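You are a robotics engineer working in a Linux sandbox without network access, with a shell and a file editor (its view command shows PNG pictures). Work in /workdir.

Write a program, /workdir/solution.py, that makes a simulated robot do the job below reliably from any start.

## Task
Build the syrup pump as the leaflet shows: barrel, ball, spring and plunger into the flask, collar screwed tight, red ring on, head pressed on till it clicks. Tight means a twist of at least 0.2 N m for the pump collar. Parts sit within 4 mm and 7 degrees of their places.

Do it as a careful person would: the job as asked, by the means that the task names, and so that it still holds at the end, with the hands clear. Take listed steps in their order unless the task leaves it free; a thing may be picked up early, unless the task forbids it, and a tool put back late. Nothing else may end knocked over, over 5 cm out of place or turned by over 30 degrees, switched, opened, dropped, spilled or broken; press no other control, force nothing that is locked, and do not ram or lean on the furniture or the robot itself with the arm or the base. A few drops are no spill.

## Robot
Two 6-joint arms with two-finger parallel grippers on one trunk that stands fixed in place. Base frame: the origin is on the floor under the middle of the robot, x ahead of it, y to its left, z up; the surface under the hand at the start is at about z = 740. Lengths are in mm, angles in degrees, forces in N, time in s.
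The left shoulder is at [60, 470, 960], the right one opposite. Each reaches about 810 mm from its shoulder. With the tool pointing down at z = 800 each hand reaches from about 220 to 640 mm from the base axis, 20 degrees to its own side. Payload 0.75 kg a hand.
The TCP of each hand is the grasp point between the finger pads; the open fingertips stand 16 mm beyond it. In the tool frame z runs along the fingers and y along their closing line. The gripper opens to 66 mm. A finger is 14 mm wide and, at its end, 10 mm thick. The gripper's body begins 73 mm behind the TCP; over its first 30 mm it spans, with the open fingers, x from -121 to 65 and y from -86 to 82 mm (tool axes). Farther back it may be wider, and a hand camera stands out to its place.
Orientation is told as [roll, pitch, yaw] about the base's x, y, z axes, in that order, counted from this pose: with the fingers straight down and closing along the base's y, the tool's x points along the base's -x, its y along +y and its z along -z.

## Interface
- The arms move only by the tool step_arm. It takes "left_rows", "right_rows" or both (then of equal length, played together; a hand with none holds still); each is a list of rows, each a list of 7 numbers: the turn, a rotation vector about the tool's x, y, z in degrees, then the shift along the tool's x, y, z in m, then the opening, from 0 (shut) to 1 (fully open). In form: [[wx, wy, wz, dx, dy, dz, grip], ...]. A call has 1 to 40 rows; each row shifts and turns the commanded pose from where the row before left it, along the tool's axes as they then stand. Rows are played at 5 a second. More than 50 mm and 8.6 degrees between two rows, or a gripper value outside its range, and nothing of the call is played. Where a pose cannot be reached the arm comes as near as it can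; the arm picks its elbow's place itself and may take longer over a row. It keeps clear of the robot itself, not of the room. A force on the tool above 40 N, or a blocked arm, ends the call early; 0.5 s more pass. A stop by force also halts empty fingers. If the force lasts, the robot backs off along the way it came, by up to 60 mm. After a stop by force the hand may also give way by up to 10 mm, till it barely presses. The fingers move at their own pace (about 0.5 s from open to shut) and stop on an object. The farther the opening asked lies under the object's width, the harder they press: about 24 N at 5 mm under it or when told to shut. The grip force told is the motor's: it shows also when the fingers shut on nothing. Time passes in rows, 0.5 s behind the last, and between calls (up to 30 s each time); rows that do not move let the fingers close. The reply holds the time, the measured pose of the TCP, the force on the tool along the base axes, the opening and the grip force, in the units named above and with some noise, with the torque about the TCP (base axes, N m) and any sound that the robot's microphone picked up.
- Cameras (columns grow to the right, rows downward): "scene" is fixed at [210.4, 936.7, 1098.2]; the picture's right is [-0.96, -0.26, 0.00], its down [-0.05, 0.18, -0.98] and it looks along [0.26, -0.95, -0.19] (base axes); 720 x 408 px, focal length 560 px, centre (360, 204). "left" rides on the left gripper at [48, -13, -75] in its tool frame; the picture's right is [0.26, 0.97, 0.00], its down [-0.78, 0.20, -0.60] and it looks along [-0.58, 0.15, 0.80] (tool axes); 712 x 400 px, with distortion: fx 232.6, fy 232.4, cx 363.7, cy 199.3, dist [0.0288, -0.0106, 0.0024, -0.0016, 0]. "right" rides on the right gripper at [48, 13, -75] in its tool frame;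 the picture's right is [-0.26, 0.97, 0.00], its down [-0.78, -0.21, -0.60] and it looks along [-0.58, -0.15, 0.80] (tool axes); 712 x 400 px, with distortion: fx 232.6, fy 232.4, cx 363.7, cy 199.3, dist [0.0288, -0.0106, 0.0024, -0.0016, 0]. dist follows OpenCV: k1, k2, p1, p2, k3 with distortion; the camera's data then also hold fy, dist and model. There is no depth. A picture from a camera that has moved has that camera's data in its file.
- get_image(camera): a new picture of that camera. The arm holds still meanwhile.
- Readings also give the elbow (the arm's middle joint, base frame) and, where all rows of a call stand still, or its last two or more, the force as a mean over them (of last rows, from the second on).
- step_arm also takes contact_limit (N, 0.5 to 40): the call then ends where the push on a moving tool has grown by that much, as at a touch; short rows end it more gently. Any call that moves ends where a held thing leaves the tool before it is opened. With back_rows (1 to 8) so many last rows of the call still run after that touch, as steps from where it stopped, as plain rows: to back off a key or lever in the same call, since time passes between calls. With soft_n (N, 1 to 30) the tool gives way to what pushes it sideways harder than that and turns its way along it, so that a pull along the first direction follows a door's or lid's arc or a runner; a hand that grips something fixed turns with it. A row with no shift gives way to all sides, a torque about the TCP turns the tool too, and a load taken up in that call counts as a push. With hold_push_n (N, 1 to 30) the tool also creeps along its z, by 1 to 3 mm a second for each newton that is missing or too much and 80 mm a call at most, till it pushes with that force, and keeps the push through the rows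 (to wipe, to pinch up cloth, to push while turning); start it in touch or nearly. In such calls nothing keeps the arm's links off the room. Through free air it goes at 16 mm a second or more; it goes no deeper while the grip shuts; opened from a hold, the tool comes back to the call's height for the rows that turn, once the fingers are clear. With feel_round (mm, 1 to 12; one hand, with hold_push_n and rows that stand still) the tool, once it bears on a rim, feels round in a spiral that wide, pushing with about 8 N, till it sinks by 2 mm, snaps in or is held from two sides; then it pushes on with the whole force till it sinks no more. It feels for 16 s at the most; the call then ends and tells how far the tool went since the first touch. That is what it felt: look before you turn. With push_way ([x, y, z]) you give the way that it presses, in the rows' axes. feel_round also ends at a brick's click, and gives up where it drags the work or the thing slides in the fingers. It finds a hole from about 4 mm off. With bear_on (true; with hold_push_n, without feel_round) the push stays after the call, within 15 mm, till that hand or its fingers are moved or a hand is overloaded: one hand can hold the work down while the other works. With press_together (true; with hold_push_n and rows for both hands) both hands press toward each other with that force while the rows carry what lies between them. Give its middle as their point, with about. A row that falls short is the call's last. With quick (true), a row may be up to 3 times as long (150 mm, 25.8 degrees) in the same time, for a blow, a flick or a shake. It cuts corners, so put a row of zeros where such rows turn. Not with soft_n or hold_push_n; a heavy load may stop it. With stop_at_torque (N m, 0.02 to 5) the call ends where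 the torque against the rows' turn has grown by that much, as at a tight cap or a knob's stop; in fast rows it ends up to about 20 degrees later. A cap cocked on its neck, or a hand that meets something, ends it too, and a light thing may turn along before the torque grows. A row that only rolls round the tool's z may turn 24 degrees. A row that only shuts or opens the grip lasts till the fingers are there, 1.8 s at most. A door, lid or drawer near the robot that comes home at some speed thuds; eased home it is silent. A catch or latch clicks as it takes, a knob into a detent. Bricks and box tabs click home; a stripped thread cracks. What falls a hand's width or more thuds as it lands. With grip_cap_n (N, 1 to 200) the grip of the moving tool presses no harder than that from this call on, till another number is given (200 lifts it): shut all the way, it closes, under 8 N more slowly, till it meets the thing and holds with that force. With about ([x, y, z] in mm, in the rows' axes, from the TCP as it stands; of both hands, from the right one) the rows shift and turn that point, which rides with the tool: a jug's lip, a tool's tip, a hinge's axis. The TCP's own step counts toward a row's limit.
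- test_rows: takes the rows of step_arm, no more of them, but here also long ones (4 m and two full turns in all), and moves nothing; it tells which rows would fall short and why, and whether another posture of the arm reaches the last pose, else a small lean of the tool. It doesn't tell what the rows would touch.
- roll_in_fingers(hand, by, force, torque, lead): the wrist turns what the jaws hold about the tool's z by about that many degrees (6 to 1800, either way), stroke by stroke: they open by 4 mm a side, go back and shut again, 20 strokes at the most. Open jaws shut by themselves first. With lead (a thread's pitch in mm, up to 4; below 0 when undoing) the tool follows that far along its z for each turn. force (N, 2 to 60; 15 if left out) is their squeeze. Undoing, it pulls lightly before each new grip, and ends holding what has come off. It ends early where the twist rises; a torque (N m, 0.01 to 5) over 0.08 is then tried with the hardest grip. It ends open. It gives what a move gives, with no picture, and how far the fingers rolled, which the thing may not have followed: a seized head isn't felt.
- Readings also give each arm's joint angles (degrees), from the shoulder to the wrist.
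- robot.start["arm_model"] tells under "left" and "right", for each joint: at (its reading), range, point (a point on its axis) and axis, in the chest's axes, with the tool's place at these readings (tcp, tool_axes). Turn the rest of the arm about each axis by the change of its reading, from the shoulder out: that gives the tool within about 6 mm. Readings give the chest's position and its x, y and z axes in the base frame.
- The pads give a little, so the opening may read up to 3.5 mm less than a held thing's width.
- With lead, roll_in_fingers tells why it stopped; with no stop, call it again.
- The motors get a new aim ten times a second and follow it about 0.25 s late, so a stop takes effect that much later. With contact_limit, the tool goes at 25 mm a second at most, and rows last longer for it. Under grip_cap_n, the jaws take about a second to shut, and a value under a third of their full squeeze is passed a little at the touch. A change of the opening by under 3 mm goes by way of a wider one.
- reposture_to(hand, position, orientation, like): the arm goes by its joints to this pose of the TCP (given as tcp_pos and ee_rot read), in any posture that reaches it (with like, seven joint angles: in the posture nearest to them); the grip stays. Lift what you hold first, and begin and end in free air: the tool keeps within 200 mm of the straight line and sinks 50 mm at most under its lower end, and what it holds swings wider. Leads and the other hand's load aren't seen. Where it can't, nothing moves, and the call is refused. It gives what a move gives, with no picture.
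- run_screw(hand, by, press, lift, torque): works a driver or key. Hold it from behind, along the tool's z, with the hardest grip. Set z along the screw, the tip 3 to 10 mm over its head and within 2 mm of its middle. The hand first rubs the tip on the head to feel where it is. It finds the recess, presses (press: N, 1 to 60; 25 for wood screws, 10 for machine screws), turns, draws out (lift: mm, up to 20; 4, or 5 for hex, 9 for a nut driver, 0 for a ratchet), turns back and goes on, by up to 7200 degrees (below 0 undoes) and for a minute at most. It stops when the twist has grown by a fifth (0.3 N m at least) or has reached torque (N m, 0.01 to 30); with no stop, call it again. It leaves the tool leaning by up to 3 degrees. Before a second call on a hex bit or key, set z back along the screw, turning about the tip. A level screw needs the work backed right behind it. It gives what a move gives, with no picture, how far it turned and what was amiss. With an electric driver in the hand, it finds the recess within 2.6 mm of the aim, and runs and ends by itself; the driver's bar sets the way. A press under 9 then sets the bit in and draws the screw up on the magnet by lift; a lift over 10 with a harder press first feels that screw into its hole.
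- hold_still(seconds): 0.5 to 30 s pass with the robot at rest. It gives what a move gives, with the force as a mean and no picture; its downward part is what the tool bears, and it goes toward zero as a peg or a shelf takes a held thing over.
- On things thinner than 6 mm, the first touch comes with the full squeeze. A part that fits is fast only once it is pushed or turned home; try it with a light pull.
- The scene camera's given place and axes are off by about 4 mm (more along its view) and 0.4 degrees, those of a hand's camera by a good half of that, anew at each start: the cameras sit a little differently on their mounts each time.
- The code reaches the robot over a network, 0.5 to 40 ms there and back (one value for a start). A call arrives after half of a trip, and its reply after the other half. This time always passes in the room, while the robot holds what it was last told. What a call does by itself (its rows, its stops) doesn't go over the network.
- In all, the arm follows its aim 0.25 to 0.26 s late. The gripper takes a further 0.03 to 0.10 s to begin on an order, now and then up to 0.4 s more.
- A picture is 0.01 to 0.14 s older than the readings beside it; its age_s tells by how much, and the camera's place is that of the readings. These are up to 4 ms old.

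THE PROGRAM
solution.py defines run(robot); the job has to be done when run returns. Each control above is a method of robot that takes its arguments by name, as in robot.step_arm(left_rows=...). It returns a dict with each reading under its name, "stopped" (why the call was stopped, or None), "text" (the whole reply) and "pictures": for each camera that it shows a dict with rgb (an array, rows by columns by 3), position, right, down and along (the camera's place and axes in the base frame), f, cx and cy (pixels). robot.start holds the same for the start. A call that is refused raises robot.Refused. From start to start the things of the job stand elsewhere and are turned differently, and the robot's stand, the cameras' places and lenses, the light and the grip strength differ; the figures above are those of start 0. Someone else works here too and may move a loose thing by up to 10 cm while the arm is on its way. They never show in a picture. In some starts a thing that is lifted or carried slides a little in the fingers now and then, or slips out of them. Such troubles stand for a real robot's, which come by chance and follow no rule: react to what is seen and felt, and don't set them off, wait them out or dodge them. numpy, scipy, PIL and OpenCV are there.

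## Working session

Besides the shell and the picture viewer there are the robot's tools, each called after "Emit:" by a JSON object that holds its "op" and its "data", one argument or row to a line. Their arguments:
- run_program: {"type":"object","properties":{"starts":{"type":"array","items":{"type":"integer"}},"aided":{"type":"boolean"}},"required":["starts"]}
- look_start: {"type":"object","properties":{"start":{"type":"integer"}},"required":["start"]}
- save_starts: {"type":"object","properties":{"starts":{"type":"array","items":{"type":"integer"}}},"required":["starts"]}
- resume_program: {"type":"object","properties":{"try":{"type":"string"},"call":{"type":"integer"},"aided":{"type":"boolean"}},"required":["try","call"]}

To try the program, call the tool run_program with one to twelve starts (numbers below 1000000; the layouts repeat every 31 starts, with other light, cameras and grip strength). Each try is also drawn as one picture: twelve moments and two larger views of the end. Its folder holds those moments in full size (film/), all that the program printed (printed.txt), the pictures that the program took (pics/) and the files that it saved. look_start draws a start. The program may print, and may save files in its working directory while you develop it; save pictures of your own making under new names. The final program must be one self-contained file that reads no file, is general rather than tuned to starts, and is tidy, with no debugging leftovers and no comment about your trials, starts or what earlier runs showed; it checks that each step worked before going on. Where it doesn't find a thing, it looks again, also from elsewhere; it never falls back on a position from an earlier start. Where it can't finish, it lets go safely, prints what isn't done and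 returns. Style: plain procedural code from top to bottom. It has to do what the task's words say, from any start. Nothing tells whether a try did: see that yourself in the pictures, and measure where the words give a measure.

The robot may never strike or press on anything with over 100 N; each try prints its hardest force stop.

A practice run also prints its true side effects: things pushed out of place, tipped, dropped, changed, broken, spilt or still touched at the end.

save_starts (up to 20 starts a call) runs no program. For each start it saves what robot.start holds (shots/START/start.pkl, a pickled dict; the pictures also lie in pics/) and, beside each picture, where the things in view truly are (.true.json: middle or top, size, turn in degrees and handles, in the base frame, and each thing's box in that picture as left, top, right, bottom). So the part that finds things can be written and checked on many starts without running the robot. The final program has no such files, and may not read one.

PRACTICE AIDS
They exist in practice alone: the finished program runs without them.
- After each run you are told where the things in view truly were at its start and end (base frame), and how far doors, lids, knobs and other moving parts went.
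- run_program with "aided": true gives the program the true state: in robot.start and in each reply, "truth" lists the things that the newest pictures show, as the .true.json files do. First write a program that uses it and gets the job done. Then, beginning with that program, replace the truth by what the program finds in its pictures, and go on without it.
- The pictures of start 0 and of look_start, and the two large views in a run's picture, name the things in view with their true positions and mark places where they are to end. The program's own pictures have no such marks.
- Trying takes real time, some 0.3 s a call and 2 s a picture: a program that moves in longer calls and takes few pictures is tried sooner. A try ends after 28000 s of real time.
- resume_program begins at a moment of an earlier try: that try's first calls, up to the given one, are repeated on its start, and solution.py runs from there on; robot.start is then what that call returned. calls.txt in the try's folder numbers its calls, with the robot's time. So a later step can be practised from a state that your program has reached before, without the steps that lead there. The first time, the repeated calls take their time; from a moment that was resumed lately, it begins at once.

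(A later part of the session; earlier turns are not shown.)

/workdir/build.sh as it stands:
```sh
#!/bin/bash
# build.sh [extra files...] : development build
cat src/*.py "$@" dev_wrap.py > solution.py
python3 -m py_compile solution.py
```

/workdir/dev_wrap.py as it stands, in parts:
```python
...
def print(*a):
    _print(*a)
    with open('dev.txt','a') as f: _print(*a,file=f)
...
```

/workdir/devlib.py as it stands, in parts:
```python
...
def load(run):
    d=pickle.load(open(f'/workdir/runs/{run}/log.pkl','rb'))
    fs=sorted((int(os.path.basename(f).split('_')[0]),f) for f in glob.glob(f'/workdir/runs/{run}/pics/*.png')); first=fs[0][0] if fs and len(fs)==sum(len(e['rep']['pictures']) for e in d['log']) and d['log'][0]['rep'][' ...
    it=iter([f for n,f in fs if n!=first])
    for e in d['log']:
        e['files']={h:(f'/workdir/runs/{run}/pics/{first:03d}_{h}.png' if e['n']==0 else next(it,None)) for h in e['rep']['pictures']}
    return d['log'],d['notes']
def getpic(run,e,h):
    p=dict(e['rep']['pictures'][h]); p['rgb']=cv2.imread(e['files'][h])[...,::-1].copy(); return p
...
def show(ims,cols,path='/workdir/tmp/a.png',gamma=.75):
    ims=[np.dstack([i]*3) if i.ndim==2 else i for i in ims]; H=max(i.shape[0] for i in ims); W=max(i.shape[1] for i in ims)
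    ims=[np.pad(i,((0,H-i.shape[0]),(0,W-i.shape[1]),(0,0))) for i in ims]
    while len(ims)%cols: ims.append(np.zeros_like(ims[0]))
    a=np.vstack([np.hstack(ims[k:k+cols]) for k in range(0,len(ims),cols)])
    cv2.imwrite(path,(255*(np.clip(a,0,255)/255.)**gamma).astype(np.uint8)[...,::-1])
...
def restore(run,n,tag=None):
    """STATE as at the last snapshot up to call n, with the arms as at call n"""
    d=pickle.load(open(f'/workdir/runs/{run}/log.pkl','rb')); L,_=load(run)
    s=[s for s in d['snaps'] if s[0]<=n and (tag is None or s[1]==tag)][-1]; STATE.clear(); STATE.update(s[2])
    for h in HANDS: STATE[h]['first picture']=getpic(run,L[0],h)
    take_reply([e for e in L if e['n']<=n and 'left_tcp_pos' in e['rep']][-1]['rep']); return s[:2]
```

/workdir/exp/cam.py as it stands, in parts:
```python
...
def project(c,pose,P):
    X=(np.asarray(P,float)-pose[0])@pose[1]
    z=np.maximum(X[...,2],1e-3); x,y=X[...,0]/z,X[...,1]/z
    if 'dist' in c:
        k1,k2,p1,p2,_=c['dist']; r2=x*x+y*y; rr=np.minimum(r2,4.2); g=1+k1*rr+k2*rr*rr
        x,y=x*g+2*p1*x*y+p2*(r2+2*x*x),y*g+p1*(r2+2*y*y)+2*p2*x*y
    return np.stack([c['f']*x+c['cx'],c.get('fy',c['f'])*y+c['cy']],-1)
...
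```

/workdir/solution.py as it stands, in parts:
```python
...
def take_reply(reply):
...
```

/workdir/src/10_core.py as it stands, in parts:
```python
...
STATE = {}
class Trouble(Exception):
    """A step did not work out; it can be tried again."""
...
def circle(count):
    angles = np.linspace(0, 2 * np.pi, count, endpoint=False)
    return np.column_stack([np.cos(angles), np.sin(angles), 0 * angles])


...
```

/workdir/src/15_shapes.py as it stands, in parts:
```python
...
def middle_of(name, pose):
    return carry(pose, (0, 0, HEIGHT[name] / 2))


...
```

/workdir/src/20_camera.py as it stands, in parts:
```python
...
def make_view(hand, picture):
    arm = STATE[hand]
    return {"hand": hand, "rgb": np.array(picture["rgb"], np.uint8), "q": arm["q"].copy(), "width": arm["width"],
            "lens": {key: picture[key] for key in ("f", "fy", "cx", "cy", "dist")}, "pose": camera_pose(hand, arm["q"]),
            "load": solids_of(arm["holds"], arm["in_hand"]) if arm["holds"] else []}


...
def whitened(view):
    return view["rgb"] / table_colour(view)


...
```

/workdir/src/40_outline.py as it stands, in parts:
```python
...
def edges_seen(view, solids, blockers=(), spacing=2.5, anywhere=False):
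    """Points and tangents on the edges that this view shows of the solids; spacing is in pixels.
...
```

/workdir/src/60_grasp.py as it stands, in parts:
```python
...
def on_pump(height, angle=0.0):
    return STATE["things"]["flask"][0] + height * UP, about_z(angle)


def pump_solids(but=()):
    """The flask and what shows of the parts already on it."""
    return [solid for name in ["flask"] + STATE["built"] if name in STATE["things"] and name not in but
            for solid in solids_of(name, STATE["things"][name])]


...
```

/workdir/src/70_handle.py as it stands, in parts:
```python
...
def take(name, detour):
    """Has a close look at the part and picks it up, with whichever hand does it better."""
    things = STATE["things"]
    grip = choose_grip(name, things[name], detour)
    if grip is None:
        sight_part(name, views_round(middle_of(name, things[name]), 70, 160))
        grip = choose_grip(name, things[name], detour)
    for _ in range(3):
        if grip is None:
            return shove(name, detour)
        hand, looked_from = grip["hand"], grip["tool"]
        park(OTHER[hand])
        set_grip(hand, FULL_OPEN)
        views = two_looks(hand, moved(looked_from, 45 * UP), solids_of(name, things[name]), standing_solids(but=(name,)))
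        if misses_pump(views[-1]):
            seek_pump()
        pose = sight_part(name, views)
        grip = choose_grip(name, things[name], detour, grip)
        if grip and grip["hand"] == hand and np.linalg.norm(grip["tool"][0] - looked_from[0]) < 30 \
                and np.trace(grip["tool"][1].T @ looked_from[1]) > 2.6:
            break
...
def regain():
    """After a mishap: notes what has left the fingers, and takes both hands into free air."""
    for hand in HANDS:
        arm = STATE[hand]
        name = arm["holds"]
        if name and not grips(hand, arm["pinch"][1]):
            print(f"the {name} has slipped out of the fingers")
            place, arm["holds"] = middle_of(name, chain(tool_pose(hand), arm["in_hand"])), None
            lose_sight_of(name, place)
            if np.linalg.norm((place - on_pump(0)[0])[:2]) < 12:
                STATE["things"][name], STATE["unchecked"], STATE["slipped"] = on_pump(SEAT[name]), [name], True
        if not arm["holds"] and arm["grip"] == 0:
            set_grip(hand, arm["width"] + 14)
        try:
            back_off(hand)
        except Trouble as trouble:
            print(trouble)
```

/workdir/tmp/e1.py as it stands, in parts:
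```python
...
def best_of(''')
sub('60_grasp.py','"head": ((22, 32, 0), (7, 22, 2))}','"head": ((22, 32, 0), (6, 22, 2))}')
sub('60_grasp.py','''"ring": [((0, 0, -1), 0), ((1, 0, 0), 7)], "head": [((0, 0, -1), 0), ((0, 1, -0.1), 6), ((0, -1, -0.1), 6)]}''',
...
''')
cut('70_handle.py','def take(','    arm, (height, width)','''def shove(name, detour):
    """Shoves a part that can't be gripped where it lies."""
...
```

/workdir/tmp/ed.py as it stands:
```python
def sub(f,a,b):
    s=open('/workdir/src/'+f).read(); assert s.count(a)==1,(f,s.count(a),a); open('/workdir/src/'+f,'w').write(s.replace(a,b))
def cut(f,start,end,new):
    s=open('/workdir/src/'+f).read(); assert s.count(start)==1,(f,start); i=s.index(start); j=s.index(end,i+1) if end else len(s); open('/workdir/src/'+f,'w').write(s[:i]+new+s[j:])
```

Emit:
{"op": "resume_program", "data": {
  "try": "035_start92",
  "call": 107
}}

```text
start 92: the program ran to its end; ended at 189 s after 1 calls; force stops 0; side effects: none; picture: runs/037_start92/film.png
truly, at the start (base frame, mm): syrup flask middle [513.0, 212.0, 815.0], turned 180.0 degrees; pump barrel middle [485.0, 113.0, 752.0], turned 108.0 degrees; valve ball middle [495.0, -84.0, 754.0], turned 9.0 degrees; pump spring middle [465.0, -185.0, 763.0], turned -40.0 degrees; pump plunger middle [630.0, -80.0, 785.0], turned -90.0 degrees; portion ring middle [592.0, 222.0, 746.0], turned -125.0 degrees; pump collar middle [514.0, -9.0, 758.0], turned 108.0 degrees; pump head middle [491.0, -266.0, 754.0], turned 86.0 degrees; pump parts board middle [525.0, -85.0, 766.0], turned -90.0 degrees
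truly, at the end (base frame, mm): syrup flask middle [513.0, 212.0, 815.0], turned 180.0 degrees; pump barrel middle [514.0, 212.0, 824.0], turned 167.0 degrees; valve ball middle [495.0, -84.0, 754.0], turned 9.0 degrees; pump spring middle [465.0, -185.0, 763.0], turned -40.0 degrees; pump plunger middle [630.0, -80.0, 785.0], turned -90.0 degrees; portion ring middle [592.0, 222.0, 746.0], turned -125.0 degrees; pump collar middle [514.0, -9.0, 758.0], turned 108.0 degrees; pump head middle [491.0, -266.0, 754.0], turned 86.0 degrees; pump leaflet middle [812.0, 176.0, 873.0], turned -87.0 degrees; pump parts board middle [525.0, -85.0, 766.0], turned -90.0 degrees
/workdir/runs/035_start92/log.pkl
Traceback (most recent call last):
  File "solution.py", line 2507, in run
    try: (globals().get('_resume') or _run)(r)
         ~~~~~~~~~~~~~~~~~~~~~~~~~~~~~~~~~~^^^
  File "solution.py", line 2524, in _resume
    take_reply(robot.get_image(camera='left'))
    ~~~~~~~~~~^^^^^^^^^^^^^^^^^^^^^^^^^^^^^^^^
  File "solution.py", line 218, in take_reply
    axes = Rotation.from_euler("xyz", reply[hand + "_ee_rot"], degrees=True).as_matrix() @ TOOL_DOWN
                                      ~~~~~^^^^^^^^^^^^^^^^^^
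KeyError: 'left_ee_rot'
```

Emit:
{"op": "resume_program", "data": {
  "try": "035_start142",
  "call": 87
}}

```text
start 142: the program ran to its end; ended at 154 s after 1 calls; force stops 0; side effects: none; picture: runs/038_start142/film.png
truly, at the start (base frame, mm): syrup flask middle [466.0, 270.0, 815.0], turned 148.0 degrees; pump barrel middle [481.0, 24.0, 760.0], turned -5.0 degrees; valve ball middle [524.0, -197.0, 754.0], turned -38.0 degrees; pump spring middle [373.0, -131.0, 763.0], turned -50.0 degrees; pump plunger middle [530.0, -80.0, 785.0], turned -90.0 degrees; portion ring middle [454.0, 168.0, 746.0], turned -2.0 degrees; pump collar middle [472.0, -99.0, 758.0], turned -99.0 degrees; pump head middle [472.0, -281.0, 754.0], turned 107.0 degrees; pump parts board middle [425.0, -85.0, 766.0], turned -90.0 degrees
truly, at the end (base frame, mm): syrup flask middle [466.0, 270.0, 815.0], turned 148.0 degrees; pump barrel middle [466.0, 270.0, 824.0], turned 104.0 degrees; pump spring middle [373.0, -131.0, 763.0], turned -50.0 degrees; pump plunger middle [530.0, -80.0, 785.0], turned -90.0 degrees; portion ring middle [454.0, 168.0, 746.0], turned -2.0 degrees; pump collar middle [472.0, -99.0, 758.0], turned -99.0 degrees; pump head middle [472.0, -281.0, 754.0], turned 107.0 degrees; pump leaflet middle [698.0, 166.0, 873.0], turned -90.0 degrees; pump parts board middle [425.0, -85.0, 766.0], turned -90.0 degrees
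/workdir/runs/035_start142/log.pkl
Traceback (most recent call last):
  File "solution.py", line 2507, in run
    try: (globals().get('_resume') or _run)(r)
         ~~~~~~~~~~~~~~~~~~~~~~~~~~~~~~~~~~^^^
  File "solution.py", line 2524, in _resume
    take_reply(robot.get_image(camera='left'))
    ~~~~~~~~~~^^^^^^^^^^^^^^^^^^^^^^^^^^^^^^^^
  File "solution.py", line 218, in take_reply
    axes = Rotation.from_euler("xyz", reply[hand + "_ee_rot"], degrees=True).as_matrix() @ TOOL_DOWN
                                      ~~~~~^^^^^^^^^^^^^^^^^^
KeyError: 'left_ee_rot'
```

Emit:
{"op": "resume_program", "data": {
  "try": "035_start143",
  "call": 111
}}

```text
start 143: the program ran to its end; ended at 194 s after 1 calls; force stops 0; side effects: none; picture: runs/039_start143/film.png
truly, at the start (base frame, mm): syrup flask middle [404.0, 99.0, 815.0], turned 3.0 degrees; pump barrel middle [477.0, -53.0, 760.0], turned 70.0 degrees; valve ball middle [370.0, -193.0, 754.0], turned 81.0 degrees; pump spring middle [305.0, -353.0, 755.0], turned 38.0 degrees; pump plunger middle [480.0, -180.0, 785.0], turned -90.0 degrees; portion ring middle [307.0, 91.0, 746.0], turned -116.0 degrees; pump collar middle [307.0, -6.0, 750.0], turned 99.0 degrees; pump head middle [367.0, -259.0, 762.0], turned 94.0 degrees; pump parts board middle [375.0, -185.0, 766.0], turned -90.0 degrees; pump leaflet middle [661.0, 54.0, 873.0], turned -91.0 degrees
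truly, at the end (base frame, mm): syrup flask middle [404.0, 99.0, 815.0], turned 3.0 degrees; pump barrel middle [404.0, 98.0, 824.0], turned -45.0 degrees; valve ball middle [370.0, -193.0, 754.0], turned 81.0 degrees; pump spring middle [305.0, -353.0, 755.0], turned 38.0 degrees; pump plunger middle [480.0, -180.0, 785.0], turned -90.0 degrees; portion ring middle [307.0, 91.0, 746.0], turned -116.0 degrees; pump collar middle [307.0, -6.0, 750.0], turned 99.0 degrees; pump head middle [367.0, -259.0, 762.0], turned 94.0 degrees; pump leaflet middle [661.0, 54.0, 873.0], turned -91.0 degrees; pump parts board middle [375.0, -185.0, 766.0], turned -90.0 degrees
/workdir/runs/035_start143/log.pkl
Traceback (most recent call last):
  File "solution.py", line 2507, in run
    try: (globals().get('_resume') or _run)(r)
         ~~~~~~~~~~~~~~~~~~~~~~~~~~~~~~~~~~^^^
  File "solution.py", line 2524, in _resume
    take_reply(robot.get_image(camera='left'))
    ~~~~~~~~~~^^^^^^^^^^^^^^^^^^^^^^^^^^^^^^^^
  File "solution.py", line 218, in take_reply
    axes = Rotation.from_euler("xyz", reply[hand + "_ee_rot"], degrees=True).as_matrix() @ TOOL_DOWN
                                      ~~~~~^^^^^^^^^^^^^^^^^^
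KeyError: 'left_ee_rot'
```

```bash
cd /workdir; python3 - <<'E'
s=open('exp/bare.py').read()
s=s.replace("take_reply(robot.get_image(camera='left'))","take_reply(robot.hold_still(seconds=0.5))")
open('exp/bare.py','w').write(s)
E
cat src/*.py dev_wrap.py exp/bare.py > solution.py
```

```text
(no output)
```

Emit:
{"op": "resume_program", "data": {
  "try": "035_start92",
  "call": 107
}}

```text
start 92: the program ran to its end; ended at 199 s after 9 calls; force stops 0; side effects: none; picture: runs/040_start92/film.png
truly, at the start (base frame, mm): syrup flask middle [513.0, 212.0, 815.0], turned 180.0 degrees; pump barrel middle [485.0, 113.0, 752.0], turned 108.0 degrees; valve ball middle [495.0, -84.0, 754.0], turned 9.0 degrees; pump spring middle [465.0, -185.0, 763.0], turned -40.0 degrees; pump plunger middle [630.0, -80.0, 785.0], turned -90.0 degrees; portion ring middle [592.0, 222.0, 746.0], turned -125.0 degrees; pump collar middle [514.0, -9.0, 758.0], turned 108.0 degrees; pump head middle [491.0, -266.0, 754.0], turned 86.0 degrees; pump parts board middle [525.0, -85.0, 766.0], turned -90.0 degrees
truly, at the end (base frame, mm): syrup flask middle [513.0, 212.0, 815.0], turned 180.0 degrees; pump barrel middle [514.0, 212.0, 824.0], turned 167.0 degrees; valve ball middle [495.0, -84.0, 754.0], turned 9.0 degrees; pump spring middle [465.0, -185.0, 763.0], turned -40.0 degrees; pump plunger middle [630.0, -80.0, 785.0], turned -90.0 degrees; portion ring middle [592.0, 222.0, 746.0], turned -125.0 degrees; pump collar middle [514.0, -9.0, 758.0], turned 108.0 degrees; pump head middle [491.0, -266.0, 754.0], turned 86.0 degrees; pump leaflet middle [812.0, 176.0, 873.0], turned -87.0 degrees; pump parts board middle [525.0,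 -85.0, 766.0], turned -90.0 degrees
/workdir/runs/035_start92/log.pkl
110 (np.False_, np.float32(0.12683411))
[17.47 17.08 16.5 ]
135 (np.False_, np.float32(0.14389944))
[17.95 17.53 16.71]
160 (np.False_, np.float32(0.13710628))
[17.6  17.03 16.57]
```

Emit:
{"op": "resume_program", "data": {
  "try": "035_start142",
  "call": 87
}}

```text
start 142: the program ran to its end; ended at 166 s after 9 calls; force stops 0; side effects: none; picture: runs/041_start142/film.png
truly, at the start (base frame, mm): syrup flask middle [466.0, 270.0, 815.0], turned 148.0 degrees; pump barrel middle [481.0, 24.0, 760.0], turned -5.0 degrees; valve ball middle [524.0, -197.0, 754.0], turned -38.0 degrees; pump spring middle [373.0, -131.0, 763.0], turned -50.0 degrees; pump plunger middle [530.0, -80.0, 785.0], turned -90.0 degrees; portion ring middle [454.0, 168.0, 746.0], turned -2.0 degrees; pump collar middle [472.0, -99.0, 758.0], turned -99.0 degrees; pump head middle [472.0, -281.0, 754.0], turned 107.0 degrees; pump parts board middle [425.0, -85.0, 766.0], turned -90.0 degrees
truly, at the end (base frame, mm): syrup flask middle [466.0, 270.0, 815.0], turned 148.0 degrees; pump barrel middle [466.0, 270.0, 824.0], turned 104.0 degrees; pump spring middle [373.0, -131.0, 763.0], turned -50.0 degrees; pump plunger middle [530.0, -80.0, 785.0], turned -90.0 degrees; portion ring middle [454.0, 168.0, 746.0], turned -2.0 degrees; pump collar middle [472.0, -99.0, 758.0], turned -99.0 degrees; pump head middle [472.0, -281.0, 754.0], turned 107.0 degrees; pump leaflet middle [698.0, 166.0, 873.0], turned -90.0 degrees; pump parts board middle [425.0, -85.0, 766.0], turned -90.0 degrees
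/workdir/runs/035_start142/log.pkl
110 (np.False_, np.float32(0.17797372))
[31.42 31.4  31.97]
135 (np.False_, np.float32(0.19109574))
[31.6  31.73 32.22]
160 (np.False_, np.float32(0.16797008))
[9.54 9.08 7.66]
```

Emit:
{"op": "resume_program", "data": {
  "try": "035_start143",
  "call": 111
}}

```text
start 143: the program ran to its end; ended at 202 s after 9 calls; force stops 0; side effects: none; picture: runs/042_start143/film.png
truly, at the start (base frame, mm): syrup flask middle [404.0, 99.0, 815.0], turned 3.0 degrees; pump barrel middle [477.0, -53.0, 760.0], turned 70.0 degrees; valve ball middle [370.0, -193.0, 754.0], turned 81.0 degrees; pump spring middle [305.0, -353.0, 755.0], turned 38.0 degrees; pump plunger middle [480.0, -180.0, 785.0], turned -90.0 degrees; portion ring middle [307.0, 91.0, 746.0], turned -116.0 degrees; pump collar middle [307.0, -6.0, 750.0], turned 99.0 degrees; pump head middle [367.0, -259.0, 762.0], turned 94.0 degrees; pump parts board middle [375.0, -185.0, 766.0], turned -90.0 degrees; pump leaflet middle [661.0, 54.0, 873.0], turned -91.0 degrees
truly, at the end (base frame, mm): syrup flask middle [404.0, 99.0, 815.0], turned 3.0 degrees; pump barrel middle [404.0, 98.0, 824.0], turned -45.0 degrees; valve ball middle [370.0, -193.0, 754.0], turned 81.0 degrees; pump spring middle [305.0, -353.0, 755.0], turned 38.0 degrees; pump plunger middle [480.0, -180.0, 785.0], turned -90.0 degrees; portion ring middle [307.0, 91.0, 746.0], turned -116.0 degrees; pump collar middle [307.0, -6.0, 750.0], turned 99.0 degrees; pump head middle [367.0, -259.0, 762.0], turned 94.0 degrees; pump leaflet middle [661.0, 54.0, 873.0], turned -91.0 degrees; pump parts board middle [375.0, -185.0, 766.0], turned -90.0 degrees
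/workdir/runs/035_start143/log.pkl
110 (np.False_, np.float32(0.13193966))
[7.87 7.55 6.57]
135 (np.False_, np.float32(0.1581559))
[9.19 8.87 8.12]
160 (np.False_, np.float32(0.15305468))
[10.53 10.21  9.43]
```

```bash
cd /workdir; cat > tmp/bore3.py <<'E'
import sys; sys.path.insert(0,'/workdir')
from devlib import *
D=pickle.load(open('/workdir/tmp/bore.pkl','rb'))
def st(c):
    red,green,blue=np.moveaxis(c,-1,0)
    grey=red[14:19][(blue[14:19]<1.3*red[14:19]+.02)&(red[14:19]>0)]
    return dict(cur=np.percentile(grey,15),m1417=red[14:17].mean(),m1317=red[13:18].mean(),med=np.median(red[14:17]),m1218=red[12:18].mean(),
      p30=np.percentile(red[14:18],30),minr=red[13:19].min(0).mean(),tint=red[18:23].mean()/blue[18:23].mean(),tint2=red[14:23].mean()/blue[14:23].mean(),
      rel=red[13:18].mean()/red[21:25].mean(), relmin=red[14:19].min(0).mean()/red[21:25].mean())
P=[]
for d in D:
    if d['tag']=='bore ball': b=d
    elif d['z']==854: P.append((st(b['col']),st(d['col'])))
for k in P[0][0]:
    r=np.log([s[k]/b[k] for b,s in P]); a=np.log([b[k] for b,s in P]); s_=np.log([s[k] for b,s in P])
    print(k.ljust(7),'ratio mean %.3f sd %.3f z %.2f min %.3f'%(r.mean(),r.std(),r.mean()/r.std(),r.min()),' abs ball %.3f..%.3f spring %.3f..%.3f'%tuple(np.exp([a.min(),a.max(),s_.min(),s_.max()])))
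E
./py tmp/bore3.py
```

```text
cur     ratio mean 0.447 sd 0.137 z 3.26 min 0.154  abs ball 0.100..0.181 spring 0.140..0.277
m1417   ratio mean 0.331 sd 0.134 z 2.47 min 0.079  abs ball 0.133..0.306 spring 0.202..0.407
m1317   ratio mean 0.288 sd 0.108 z 2.67 min 0.092  abs ball 0.145..0.309 spring 0.205..0.384
med     ratio mean 0.430 sd 0.158 z 2.72 min 0.086  abs ball 0.131..0.256 spring 0.188..0.342
m1218   ratio mean 0.270 sd 0.095 z 2.83 min 0.102  abs ball 0.145..0.296 spring 0.200..0.365
p30     ratio mean 0.422 sd 0.148 z 2.85 min -0.056  abs ball 0.115..0.220 spring 0.173..0.304
minr    ratio mean 0.230 sd 0.168 z 1.37 min -0.181  abs ball 0.111..0.245 spring 0.160..0.293
tint    ratio mean 0.054 sd 0.014 z 3.80 min 0.011  abs ball 0.923..0.994 spring 0.973..1.039
tint2   ratio mean 0.041 sd 0.010 z 4.15 min 0.019  abs ball 0.922..1.004 spring 0.964..1.042
rel     ratio mean 0.328 sd 0.106 z 3.09 min 0.135  abs ball 0.336..0.759 spring 0.509..1.017
relmin  ratio mean 0.284 sd 0.184 z 1.54 min -0.198  abs ball 0.264..0.667 spring 0.415..0.819
```

```bash
cd /workdir/tmp; cat > e.py <<'E'
from ed import *
sub('60_grasp.py','''def pump_solids(but=()):''','''def is_over_pump(place):
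    return np.linalg.norm((place - on_pump(0)[0])[:2]) < 12


def pump_solids(but=()):''')
sub('70_handle.py','''            if np.linalg.norm((place - on_pump(0)[0])[:2]) < 12:''','''            if is_over_pump(place):''')
sub('70_handle.py','''    for _ in range(3):
        if grip is None:
''','''    for _ in range(3):
        if grip is None and is_over_pump(middle_of(name, things[name])):
            STATE["unchecked"] = [name]
            raise Trouble(f"the {name} can't be taken off the pump")
        if grip is None:
''')
E
python3 e.py; cd ..; ./build.sh
```

```text
(no output)
```

Emit:
{"op": "run_program", "data": {
  "starts": [1001,200,201,202,203,204,205,206,207,208,209,210],
  "aided": true
}}

```text
start 1001: the program ran to its end; ended at 916 s after 602 calls; force stops 0; side effects: none; picture: runs/043_start1001/film.png
truly, at the start (base frame, mm): syrup flask middle [417.0, 118.0, 815.0], turned 75.0 degrees; pump barrel middle [551.0, -226.0, 760.0], turned 71.0 degrees; valve ball middle [303.0, -323.0, 746.0], turned 121.0 degrees; pump spring middle [409.0, -238.0, 763.0], turned -94.0 degrees; pump plunger middle [580.0, -180.0, 785.0], turned -90.0 degrees; portion ring middle [409.0, 28.0, 746.0], turned 157.0 degrees; pump collar middle [526.0, -102.0, 758.0], turned -80.0 degrees; pump head middle [708.0, -239.0, 754.0], turned 109.0 degrees; pump parts board middle [475.0, -185.0, 766.0], turned -90.0 degrees
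truly, at the end (base frame, mm): syrup flask middle [417.0, 118.0, 815.0], turned 75.0 degrees; pump plunger middle [417.0, 118.0, 906.0], turned -176.0 degrees; portion ring middle [417.0, 119.0, 903.0], turned 173.0 degrees; pump collar middle [417.0, 118.0, 886.0], turned -10.0 degrees; pump head middle [436.0, 112.0, 944.0], turned 75.0 degrees; scrap tray middle [535.0, 660.0, 755.0], turned -90.0 degrees
the barrel is in place
the ball is in place
the spring is in place
the plunger is in place
the collar is in place
the ring is in place
the head is in place

start 200: the program ran to its end; ended at 742 s after 508 calls; force stops 0; side effects: none; picture: runs/043_start200/film.png
truly, at the start (base frame, mm): syrup flask middle [421.0, 276.0, 815.0], turned -176.0 degrees; pump barrel middle [644.0, -171.0, 752.0], turned -13.0 degrees; valve ball middle [294.0, -133.0, 754.0], turned 21.0 degrees; pump spring middle [319.0, -186.0, 747.0], turned -180.0 degrees; pump plunger middle [530.0, -30.0, 785.0], turned -90.0 degrees; portion ring middle [384.0, 63.0, 754.0], turned -105.0 degrees; pump collar middle [518.0, 173.0, 750.0], turned -16.0 degrees; pump head middle [520.0, -200.0, 754.0], turned 27.0 degrees; pump parts board middle [425.0, -35.0, 766.0], turned -90.0 degrees
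truly, at the end (base frame, mm): syrup flask middle [420.0, 277.0, 815.0], turned -179.0 degrees; portion ring middle [419.0, 278.0, 903.0], turned -84.0 degrees; pump collar middle [420.0, 277.0, 886.0], turned -25.0 degrees; pump head middle [418.0, 298.0, 945.0], turned -179.0 degrees
the barrel is in place
the ball is in place
the spring is in place
the plunger is in place
the collar is in place
the ring is in place
the head is in place

start 201: the program ran to its end; ended at 701 s after 496 calls; force stops 0; side effects: none; picture: runs/043_start201/film.png
truly, at the start (base frame, mm): syrup flask middle [382.0, 230.0, 815.0], turned 87.0 degrees; pump barrel middle [535.0, 44.0, 760.0], turned -137.0 degrees; valve ball middle [396.0, 53.0, 754.0], turned 51.0 degrees; pump spring middle [349.0, -133.0, 763.0], turned -109.0 degrees; pump plunger middle [530.0, -30.0, 785.0], turned -90.0 degrees; portion ring middle [477.0, 172.0, 746.0], turned -158.0 degrees; pump collar middle [482.0, -137.0, 758.0], turned -16.0 degrees; pump head middle [619.0, -51.0, 754.0], turned -108.0 degrees; pump parts board middle [425.0, -35.0, 766.0], turned -90.0 degrees; pump leaflet middle [714.0, 247.0, 873.0], turned -91.0 degrees
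truly, at the end (base frame, mm): syrup flask middle [380.0, 230.0, 815.0], turned 86.0 degrees; portion ring middle [380.0, 230.0, 903.0], turned 161.0 degrees; pump collar middle [380.0, 230.0, 886.0], turned 24.0 degrees; pump head middle [399.0, 228.0, 944.0], turned 85.0 degrees
the barrel is in place
the ball is in place
the spring is in place
the plunger is in place
the collar is in place
the ring is in place
the head is in place

start 202: the program ran to its end; ended at 764 s after 538 calls; force stops 0; side effects: none; picture: runs/043_start202/film.png
truly, at the start (base frame, mm): syrup flask middle [403.0, 142.0, 815.0], turned -151.0 degrees; pump barrel middle [559.0, -286.0, 752.0], turned 150.0 degrees; valve ball middle [359.0, -107.0, 754.0], turned -61.0 degrees; pump spring middle [414.0, -177.0, 763.0], turned 38.0 degrees; pump plunger middle [480.0, -180.0, 785.0], turned -90.0 degrees; portion ring middle [301.0, -68.0, 754.0], turned 51.0 degrees; pump collar middle [311.0, -180.0, 758.0], turned -34.0 degrees; pump head middle [471.0, -7.0, 754.0], turned 82.0 degrees; pump parts board middle [375.0, -185.0, 766.0], turned -90.0 degrees; pump leaflet middle [668.0, 75.0, 873.0], turned -90.0 degrees
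truly, at the end (base frame, mm): syrup flask middle [401.0, 143.0, 815.0], turned -152.0 degrees; pump plunger middle [401.0, 143.0, 906.0], turned 63.0 degrees; portion ring middle [402.0, 143.0, 903.0], turned 68.0 degrees; pump collar middle [401.0, 143.0, 886.0], turned -45.0 degrees; pump head middle [392.0, 161.0, 945.0], turned -153.0 degrees; pump parts board middle [375.0, -185.0, 766.0], turned -90.0 degrees
the barrel is in place
the ball is in place
the spring is in place
the plunger is in place
the collar is in place
the ring is in place
the head is in place

start 203: the program ran to its end; ended at 736 s after 511 calls; force stops 0; side effects: none; picture: runs/043_start203/film.png
truly, at the start (base frame, mm): syrup flask middle [434.0, 287.0, 815.0], turned -47.0 degrees; pump barrel middle [442.0, -216.0, 752.0], turned -104.0 degrees; valve ball middle [282.0, -33.0, 754.0], turned -117.0 degrees; pump spring middle [323.0, -192.0, 747.0], turned -11.0 degrees; pump plunger middle [530.0, -30.0, 785.0], turned -90.0 degrees; portion ring middle [362.0, 175.0, 746.0], turned -132.0 degrees; pump collar middle [553.0, 252.0, 750.0], turned -155.0 degrees; pump head middle [467.0, -37.0, 762.0], turned -36.0 degrees; pump parts board middle [425.0, -35.0, 766.0], turned -90.0 degrees; pump leaflet middle [719.0, 221.0, 873.0], turned -90.0 degrees
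truly, at the end (base frame, mm): syrup flask middle [433.0, 287.0, 815.0], turned -49.0 degrees; portion ring middle [433.0, 287.0, 903.0], turned -78.0 degrees; pump collar middle [433.0, 287.0, 886.0], turned -138.0 degrees; pump head middle [418.0, 274.0, 945.0], turned -49.0 degrees
the barrel is in place
the ball is in place
the spring is not where it was
the spring is in place
the plunger is in place
the collar is in place
the ring is in place
the head is in place

start 204: the program ran to its end; ended at 781 s after 529 calls; force stops 0; side effects: none; picture: runs/043_start204/film.png
truly, at the start (base frame, mm): syrup flask middle [466.0, 270.0, 815.0], turned 148.0 degrees; pump barrel middle [481.0, 24.0, 760.0], turned -5.0 degrees; valve ball middle [524.0, -197.0, 754.0], turned -38.0 degrees; pump spring middle [373.0, -131.0, 763.0], turned -50.0 degrees; pump plunger middle [530.0, -80.0, 785.0], turned -90.0 degrees; portion ring middle [454.0, 168.0, 746.0], turned -2.0 degrees; pump collar middle [472.0, -99.0, 758.0], turned -99.0 degrees; pump head middle [472.0, -281.0, 754.0], turned 107.0 degrees; pump parts board middle [425.0, -85.0, 766.0], turned -90.0 degrees
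truly, at the end (base frame, mm): syrup flask middle [466.0, 271.0, 815.0], turned 148.0 degrees; pump plunger middle [466.0, 271.0, 906.0], turned -124.0 degrees; portion ring middle [466.0, 271.0, 903.0], turned 28.0 degrees; pump collar middle [466.0, 271.0, 886.0], turned -56.0 degrees; pump head middle [477.0, 288.0, 945.0], turned 148.0 degrees
the barrel is in place
the ball is in place
the spring is in place
the plunger is in place
the collar is in place
the ring is in place
the head is in place

start 205: the program ran to its end; ended at 853 s after 565 calls; force stops 0; side effects: none; picture: runs/043_start205/film.png
truly, at the start (base frame, mm): syrup flask middle [404.0, 99.0, 815.0], turned 3.0 degrees; pump barrel middle [477.0, -53.0, 760.0], turned 70.0 degrees; valve ball middle [370.0, -193.0, 754.0], turned 81.0 degrees; pump spring middle [305.0, -353.0, 755.0], turned 39.0 degrees; pump plunger middle [480.0, -180.0, 785.0], turned -90.0 degrees; portion ring middle [307.0, 91.0, 746.0], turned -116.0 degrees; pump collar middle [307.0, -6.0, 750.0], turned 99.0 degrees; pump head middle [367.0, -259.0, 762.0], turned 94.0 degrees; pump parts board middle [375.0, -185.0, 766.0], turned -90.0 degrees; pump leaflet middle [661.0, 54.0, 873.0], turned -91.0 degrees
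truly, at the end (base frame, mm): syrup flask middle [403.0, 99.0, 815.0], turned 2.0 degrees; pump plunger middle [402.0, 99.0, 906.0], turned 105.0 degrees; portion ring middle [402.0, 99.0, 903.0], turned -24.0 degrees; pump collar middle [403.0, 99.0, 886.0], turned 122.0 degrees; pump head middle [402.0, 79.0, 944.0], turned 1.0 degrees; scrap tray middle [435.0, 660.0, 755.0], turned -90.0 degrees; pump parts board middle [375.0, -185.0, 766.0], turned -90.0 degrees
the barrel is in place
the ball is in place
the spring is in place
the plunger is in place
the collar is in place
the ring is in place
the head is in place

start 206: the program ran to its end; ended at 817 s after 557 calls; force stops 0; side effects: none; picture: runs/043_start206/film.png
truly, at the start (base frame, mm): syrup flask middle [357.0, 158.0, 815.0], turned -34.0 degrees; pump barrel middle [477.0, -185.0, 760.0], turned 16.0 degrees; valve ball middle [458.0, -308.0, 746.0], turned 66.0 degrees; pump spring middle [302.0, -264.0, 763.0], turned 122.0 degrees; pump plunger middle [530.0, -130.0, 785.0], turned -90.0 degrees; portion ring middle [455.0, 92.0, 746.0], turned -49.0 degrees; pump collar middle [623.0, -123.0, 750.0], turned 83.0 degrees; pump head middle [515.0, -52.0, 762.0], turned -121.0 degrees; pump parts board middle [425.0, -135.0, 766.0], turned -90.0 degrees; pump leaflet middle [699.0, 135.0, 873.0], turned -90.0 degrees
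truly, at the end (base frame, mm): syrup flask middle [356.0, 158.0, 815.0], turned -34.0 degrees; pump plunger middle [355.0, 158.0, 906.0], turned 30.0 degrees; portion ring middle [355.0, 159.0, 903.0], turned -84.0 degrees; pump collar middle [356.0, 158.0, 886.0], turned 167.0 degrees; pump head middle [342.0, 142.0, 944.0], turned -35.0 degrees; scrap tray middle [485.0, 710.0, 755.0], turned -90.0 degrees
the barrel is in place
the ball is in place
the spring is in place
the plunger is in place
the collar is in place
the ring is in place
the head is in place

start 207: the program ran to its end; ended at 894 s after 590 calls; force stops 0; side effects: none; picture: runs/043_start207/film.png
truly, at the start (base frame, mm): syrup flask middle [375.0, 120.0, 815.0], turned 96.0 degrees; pump barrel middle [342.0, -365.0, 760.0], turned -52.0 degrees; valve ball middle [314.0, -201.0, 754.0], turned 140.0 degrees; pump spring middle [377.0, -297.0, 763.0], turned -51.0 degrees; pump plunger middle [516.0, -243.0, 785.0], turned -91.0 degrees; portion ring middle [371.0, -43.0, 746.0], turned 165.0 degrees; pump collar middle [668.0, -314.0, 750.0], turned -145.0 degrees; pump head middle [453.0, -1.0, 754.0], turned -75.0 degrees; pump parts board middle [411.0, -245.0, 766.0], turned -91.0 degrees; pump leaflet middle [690.0, 141.0, 873.0], turned -91.0 degrees
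truly, at the end (base frame, mm): syrup flask middle [374.0, 120.0, 815.0], turned 94.0 degrees; pump plunger middle [375.0, 121.0, 906.0], turned 135.0 degrees; portion ring middle [374.0, 121.0, 903.0], turned -179.0 degrees; pump collar middle [374.0, 120.0, 886.0], turned -79.0 degrees; pump head middle [395.0, 122.0, 944.0], turned 94.0 degrees; scrap tray middle [485.0, 610.0, 755.0], turned -90.0 degrees; pump parts board middle [411.0, -245.0, 766.0], turned -91.0 degrees
the barrel is in place
the ball is in place
the spring is in place
the plunger is in place
the collar is in place
the ring is in place
the head is in place

start 208: the program ran to its end; ended at 603 s after 384 calls; force stops 0; side effects: none; picture: runs/043_start208/film.png
truly, at the start (base frame, mm): syrup flask middle [392.0, 208.0, 815.0], turned 156.0 degrees; pump barrel middle [544.0, -181.0, 760.0], turned -101.0 degrees; valve ball middle [484.0, -261.0, 754.0], turned 21.0 degrees; pump spring middle [552.0, -93.0, 763.0], turned 148.0 degrees; pump plunger middle [517.0, -126.0, 785.0], turned -93.0 degrees; portion ring middle [360.0, -6.0, 754.0], turned -157.0 degrees; pump collar middle [461.0, -308.0, 750.0], turned 6.0 degrees; pump head middle [677.0, -150.0, 754.0], turned 1.0 degrees; pump parts board middle [412.0, -126.0, 766.0], turned -93.0 degrees; pump leaflet middle [703.0, 140.0, 873.0], turned -93.0 degrees
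truly, at the end (base frame, mm): syrup flask middle [392.0, 208.0, 815.0], turned 156.0 degrees; pump barrel middle [392.0, 208.0, 824.0], turned -11.0 degrees; pump spring middle [392.0, 209.0, 854.0], turned -177.0 degrees; pump plunger middle [509.0, -131.0, 786.0], turned -77.0 degrees; portion ring middle [360.0, -6.0, 754.0], turned -157.0 degrees; pump collar middle [461.0, -308.0, 750.0], turned 6.0 degrees; pump head middle [677.0, -150.0, 754.0], turned 1.0 degrees; scrap tray middle [485.0, 710.0, 755.0], turned -90.0 degrees
the barrel is in place
the ball is in place
the spring is in place
the fingers missed the plunger
the plunger is not where it was
Not done: plunger, collar, ring, head, because the plunger is not to be found

start 209: the program ran to its end; ended at 833 s after 545 calls; force stops 0; side effects: none; picture: runs/043_start209/film.png
truly, at the start (base frame, mm): syrup flask middle [381.0, 134.0, 815.0], turned 107.0 degrees; pump barrel middle [626.0, -59.0, 752.0], turned 45.0 degrees; valve ball middle [302.0, -205.0, 754.0], turned -46.0 degrees; pump spring middle [506.0, -61.0, 763.0], turned 85.0 degrees; pump plunger middle [521.0, -96.0, 785.0], turned -88.0 degrees; portion ring middle [508.0, 149.0, 746.0], turned -75.0 degrees; pump collar middle [540.0, 30.0, 758.0], turned 133.0 degrees; pump head middle [542.0, -204.0, 762.0], turned -30.0 degrees; pump parts board middle [416.0, -105.0, 766.0], turned -88.0 degrees
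truly, at the end (base frame, mm): syrup flask middle [381.0, 134.0, 815.0], turned 106.0 degrees; pump plunger middle [381.0, 135.0, 906.0], turned 27.0 degrees; portion ring middle [381.0, 135.0, 903.0], turned -91.0 degrees; pump collar middle [381.0, 134.0, 886.0], turned 122.0 degrees; pump head middle [400.0, 141.0, 945.0], turned 106.0 degrees
the barrel is in place
the ball is in place
the spring is in place
the plunger is in place
the collar is in place
the ring is in place
the head is in place

start 210: the program ran to its end; ended at 745 s after 523 calls; force stops 0; side effects: none; picture: runs/043_start210/film.png
truly, at the start (base frame, mm): syrup flask middle [350.0, 299.0, 815.0], turned 158.0 degrees; pump barrel middle [563.0, -46.0, 754.0], turned 64.0 degrees; valve ball middle [307.0, -143.0, 754.0], turned 6.0 degrees; pump spring middle [523.0, 40.0, 763.0], turned 142.0 degrees; pump plunger middle [480.0, -30.0, 785.0], turned -90.0 degrees; portion ring middle [427.0, 182.0, 746.0], turned 119.0 degrees; pump collar middle [509.0, -139.0, 758.0], turned -104.0 degrees; pump head middle [389.0, -40.0, 762.0], turned 95.0 degrees; pump parts board middle [375.0, -35.0, 766.0], turned -90.0 degrees; pump leaflet middle [604.0, 326.0, 873.0], turned -90.0 degrees
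truly, at the end (base frame, mm): syrup flask middle [348.0, 299.0, 815.0], turned 155.0 degrees; pump plunger middle [347.0, 300.0, 906.0], turned -31.0 degrees; portion ring middle [347.0, 299.0, 903.0], turned 136.0 degrees; pump collar middle [348.0, 299.0, 886.0], turned 6.0 degrees; pump head middle [356.0, 317.0, 945.0], turned 154.0 degrees; pump leaflet middle [604.0, 326.0, 873.0], turned -90.0 degrees
the barrel is in place
the ball is in place
the spring is in place
the plunger is in place
the collar is not where it was
the collar is in place
the ring is in place
the head is in place
```

```bash
cd /workdir; sed -n '/== add plunger/,$p' runs/043_start208/dev.txt; cat tmp/calls.py tmp/notes.py | head -50
```

```text
[219 350s] == add plunger
[225 359s] sight plunger moved [ 2.88  3.1  -3.75] ax [-0. -0.  1.] like 0.38
[225 359s] grip right cost 6.3 gap 30.0 pinch (60, 10) tilt 0
[228 364s] settle left [-0.17  1.29 -0.07]
[230 366s] settle left [-1.37 -0.49 -1.7 ]
the fingers missed the plunger
[232 369s] regain
the plunger is not where it was
[239 376s] regain
[239 376s] search plunger
Not done: plunger, collar, ring, head, because the plunger is not to be found
[380 590s] regain
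[384 603s] END cpu 100
from devlib import *
run=sys.argv[1]; L,N=load(run); a=int(sys.argv[2]) if len(sys.argv)>2 else 0; b=int(sys.argv[3]) if len(sys.argv)>3 else 10**6; nm=sys.argv[4].split(',') if len(sys.argv)>4 else []
for e in L:
    r=e['rep']
    if not a<=e['n']<=b or 'left_tcp_pos' not in r: continue
    h='right' if 'right_rows' in e['kw'] or e['kw'].get('hand')=='right' or e['kw'].get('camera')=='right' else 'left'
    txt=' | '.join(l for l in r['text'].split('\n') if not l.startswith(('left_','right_','chest','time','left joints','right joints')))[:200]
    T={t['name'].split()[-1]:t for t in r.get('truth') or []}
    print(e['n'],e['name'][:6],h[0],len(e['kw'].get(h+'_rows',[])),'t%.0f'%r['time'],np.array(r[h+'_tcp_pos']),np.delete(r[h+'_joint angles'],2),'w',r[h+'_grip_width'],'F',r[h+'_ft_force'],[(n,T[n]['centre'],T[n]['tilt']) for n in nm if n in T] or '',txt if e['name']!='get_image' else '')
from devlib import *
run=sys.argv[1]; L,N=load(run); N=[n for n in N if len(sys.argv)<5 or n[0] in sys.argv[4].split(',')]
V={v['n']:v for v in views_of(run,only=[n[1] for n in N],cal=True)}; ims=[]
for tag,n,pose,solids in N:
    v=V[n]; w=dict(v,pose=pose); w['white']=whitened(v); ims.append(overlay(w,solids,out=int(sys.argv[2]),text=tag))
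show(ims,int(sys.argv[3]),gamma=.7)
```

```bash
cd /workdir; ./py tmp/calls.py 043_start208 219 240 plunger | cut -c1-230; cat > tmp/n2.py <<'E'
from devlib import *
run=sys.argv[1]; a,b=int(sys.argv[2]),int(sys.argv[3]); L,N=load(run)
ims=[]
for e in L:
    if a<=e['n']<=b and e['name']=='get_image':
        h=e['kw']['camera']; restore(run,e['n']); v=make_view(h,getpic(run,e,h)); im=(whitened(v)*200).astype(np.float32)
        for tag,n,pose,solids in N:
            if n==e['n']:
                v['pose']=pose
                for q in project(v,edges_seen(v,solids,spacing=5)[0]): cv2.circle(im,tuple(np.round(q*8).astype(int).tolist()),5,(0,255,0),-1,shift=3)
        im=im[::-1,::-1].copy(); cv2.putText(im,str(e['n'])+h,(3,16),0,.6,(255,255,0),1); ims.append(im)
show(ims,int(sys.argv[4]) if len(sys.argv)>4 else 2)
E
./py tmp/n2.py 043_start208 219 240 2
```

```text
220 step_a l 9 t353 [ 334.1  379.9 1013.2] [ 18.2 -11.8 111.9   0.   81.   18. ] w 66.1 F [3.0, -2.6, 1.3] [('plunger', [517.0, -126.0, 785.0], 0)] 
221 step_a r 2 t354 [ 331.  -382.7 1013.8] [ 17.8 -12.5 112.5   0.2  81.2  18. ] w 65.7 F [1.4, 0.0, -0.6] [('plunger', [517.0, -126.0, 785.0], 0)] 
222 step_a r 12 t357 [ 520.3 -155.5  858.6] [35.3 46.2 56.7 -2.8 75.1 -3.6] w 65.7 F [-5.6, -5.2, -0.4] [('plunger', [517.0, -126.0, 785.0], 0)] 
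224 step_a r 5 t359 [515.4 -80.3 854.6] [41.5 63.7 23.5 -2.8 91.6  2.3] w 65.7 F [-6.4, -6.8, 0.3] [('plunger', [517.0, -126.0, 785.0], 0)] 
226 step_a r 2 t361 [517.1 -78.5 856.4] [41.5 64.  22.5 -2.7 91.6  2.3] w 25.8 F [3.3, 2.5, 0.9] [('plunger', [517.0, -126.0, 785.0], 0)] 
227 step_a r 4 t362 [ 523.  -113.8  848.7] [38.4 54.4 42.9 -2.6 80.5  1.1] w 25.8 F [8.5, 7.3, -1.5] [('plunger', [517.0, -126.0, 785.0], 0)] 
228 step_a r 6 t364 [ 521.1 -116.   820.5] [38.4 55.4 46.5 -2.8 76.2  1.1] w 25.8 F [1.1, 0.4, 1.3] [('plunger', [517.0, -126.0, 785.0], 0)] 
229 step_a r 5 t366 [ 522.5 -114.1  813.3] [38.4 56.2 46.3 -2.5 75.2  1.1] w 25.8 F [-4.4, -3.6, 0.8] [('plunger', [517.0, -126.0, 785.0], 0)] 
230 step_a r 1 t366 [ 522.2 -114.3  813.1] [38.4 56.2 46.3 -2.5 75.3  1.1] w 25.8 F [-4.5, -3.9, 1.2] [('plunger', [517.0, -126.0, 785.0], 0)] 
231 step_a r 2 t368 [ 521.8 -113.9  813.1] [38.4 56.2 46.3 -2.3 75.4  1.1] w 0.0 F [-5.2, -4.6, 0.6] [('plunger', [509.0, -131.0, 786.0], 18)] 
232 step_a r 2 t369 [ 522.  -114.   813.1] [38.4 56.2 46.2 -2.4 75.4  1.2] w 25.6 F [-3.3, -3.2, 0.6] [('plunger', [509.0, -131.0, 786.0], 17)] 
233 step_a r 8 t371 [ 524.  -112.6  852.1] [38.4 53.9 43.2 -2.5 79.9  1.2] w 25.6 F [6.7, 5.0, -1.5] [('plunger', [509.0, -131.0, 786.0], 17)] 
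234 step_a r 2 t372 [ 523.3 -113.   852.6] [38.4 53.8 43.3 -2.5 80.2  1.1] w 66.2 F [1.3, 0.1, -3.3] [('plunger', [509.0, -131.0, 786.0], 17)] 
235 step_a r 4 t374 [501.8 -82.1 858.7] [42.3 55.7 38.5 -2.9 83.7  4.8] w 66.2 F [-8.5, -8.0, -0.1] [('plunger', [509.0, -131.0, 786.0], 17)] 
237 repost r 0 t375 [503.  -82.2 860. ] [42.3 55.7 38.1 -3.1 83.9  4.8] w 66.2 F [5.6, 5.0, -0.2] [('plunger', [509.0, -131.0, 786.0], 17)] 
238 step_a r 5 t376 [ 553.6 -134.4  858.4] [35.1 60.9 28.5 -2.6 89.1 -2.2] w 66.2 F [-9.0, -6.6, 0.3] [('plunger', [509.0, -131.0, 786.0], 17)] 
240 step_a r 2 t378 [ 554.  -134.3  858.6] [35.1 61.1 28.  -2.6 89.3 -2.2] w 66.2 F [-9.5, -4.9, 0.7] [('plunger', [509.0, -131.0, 786.0], 17)] 
```

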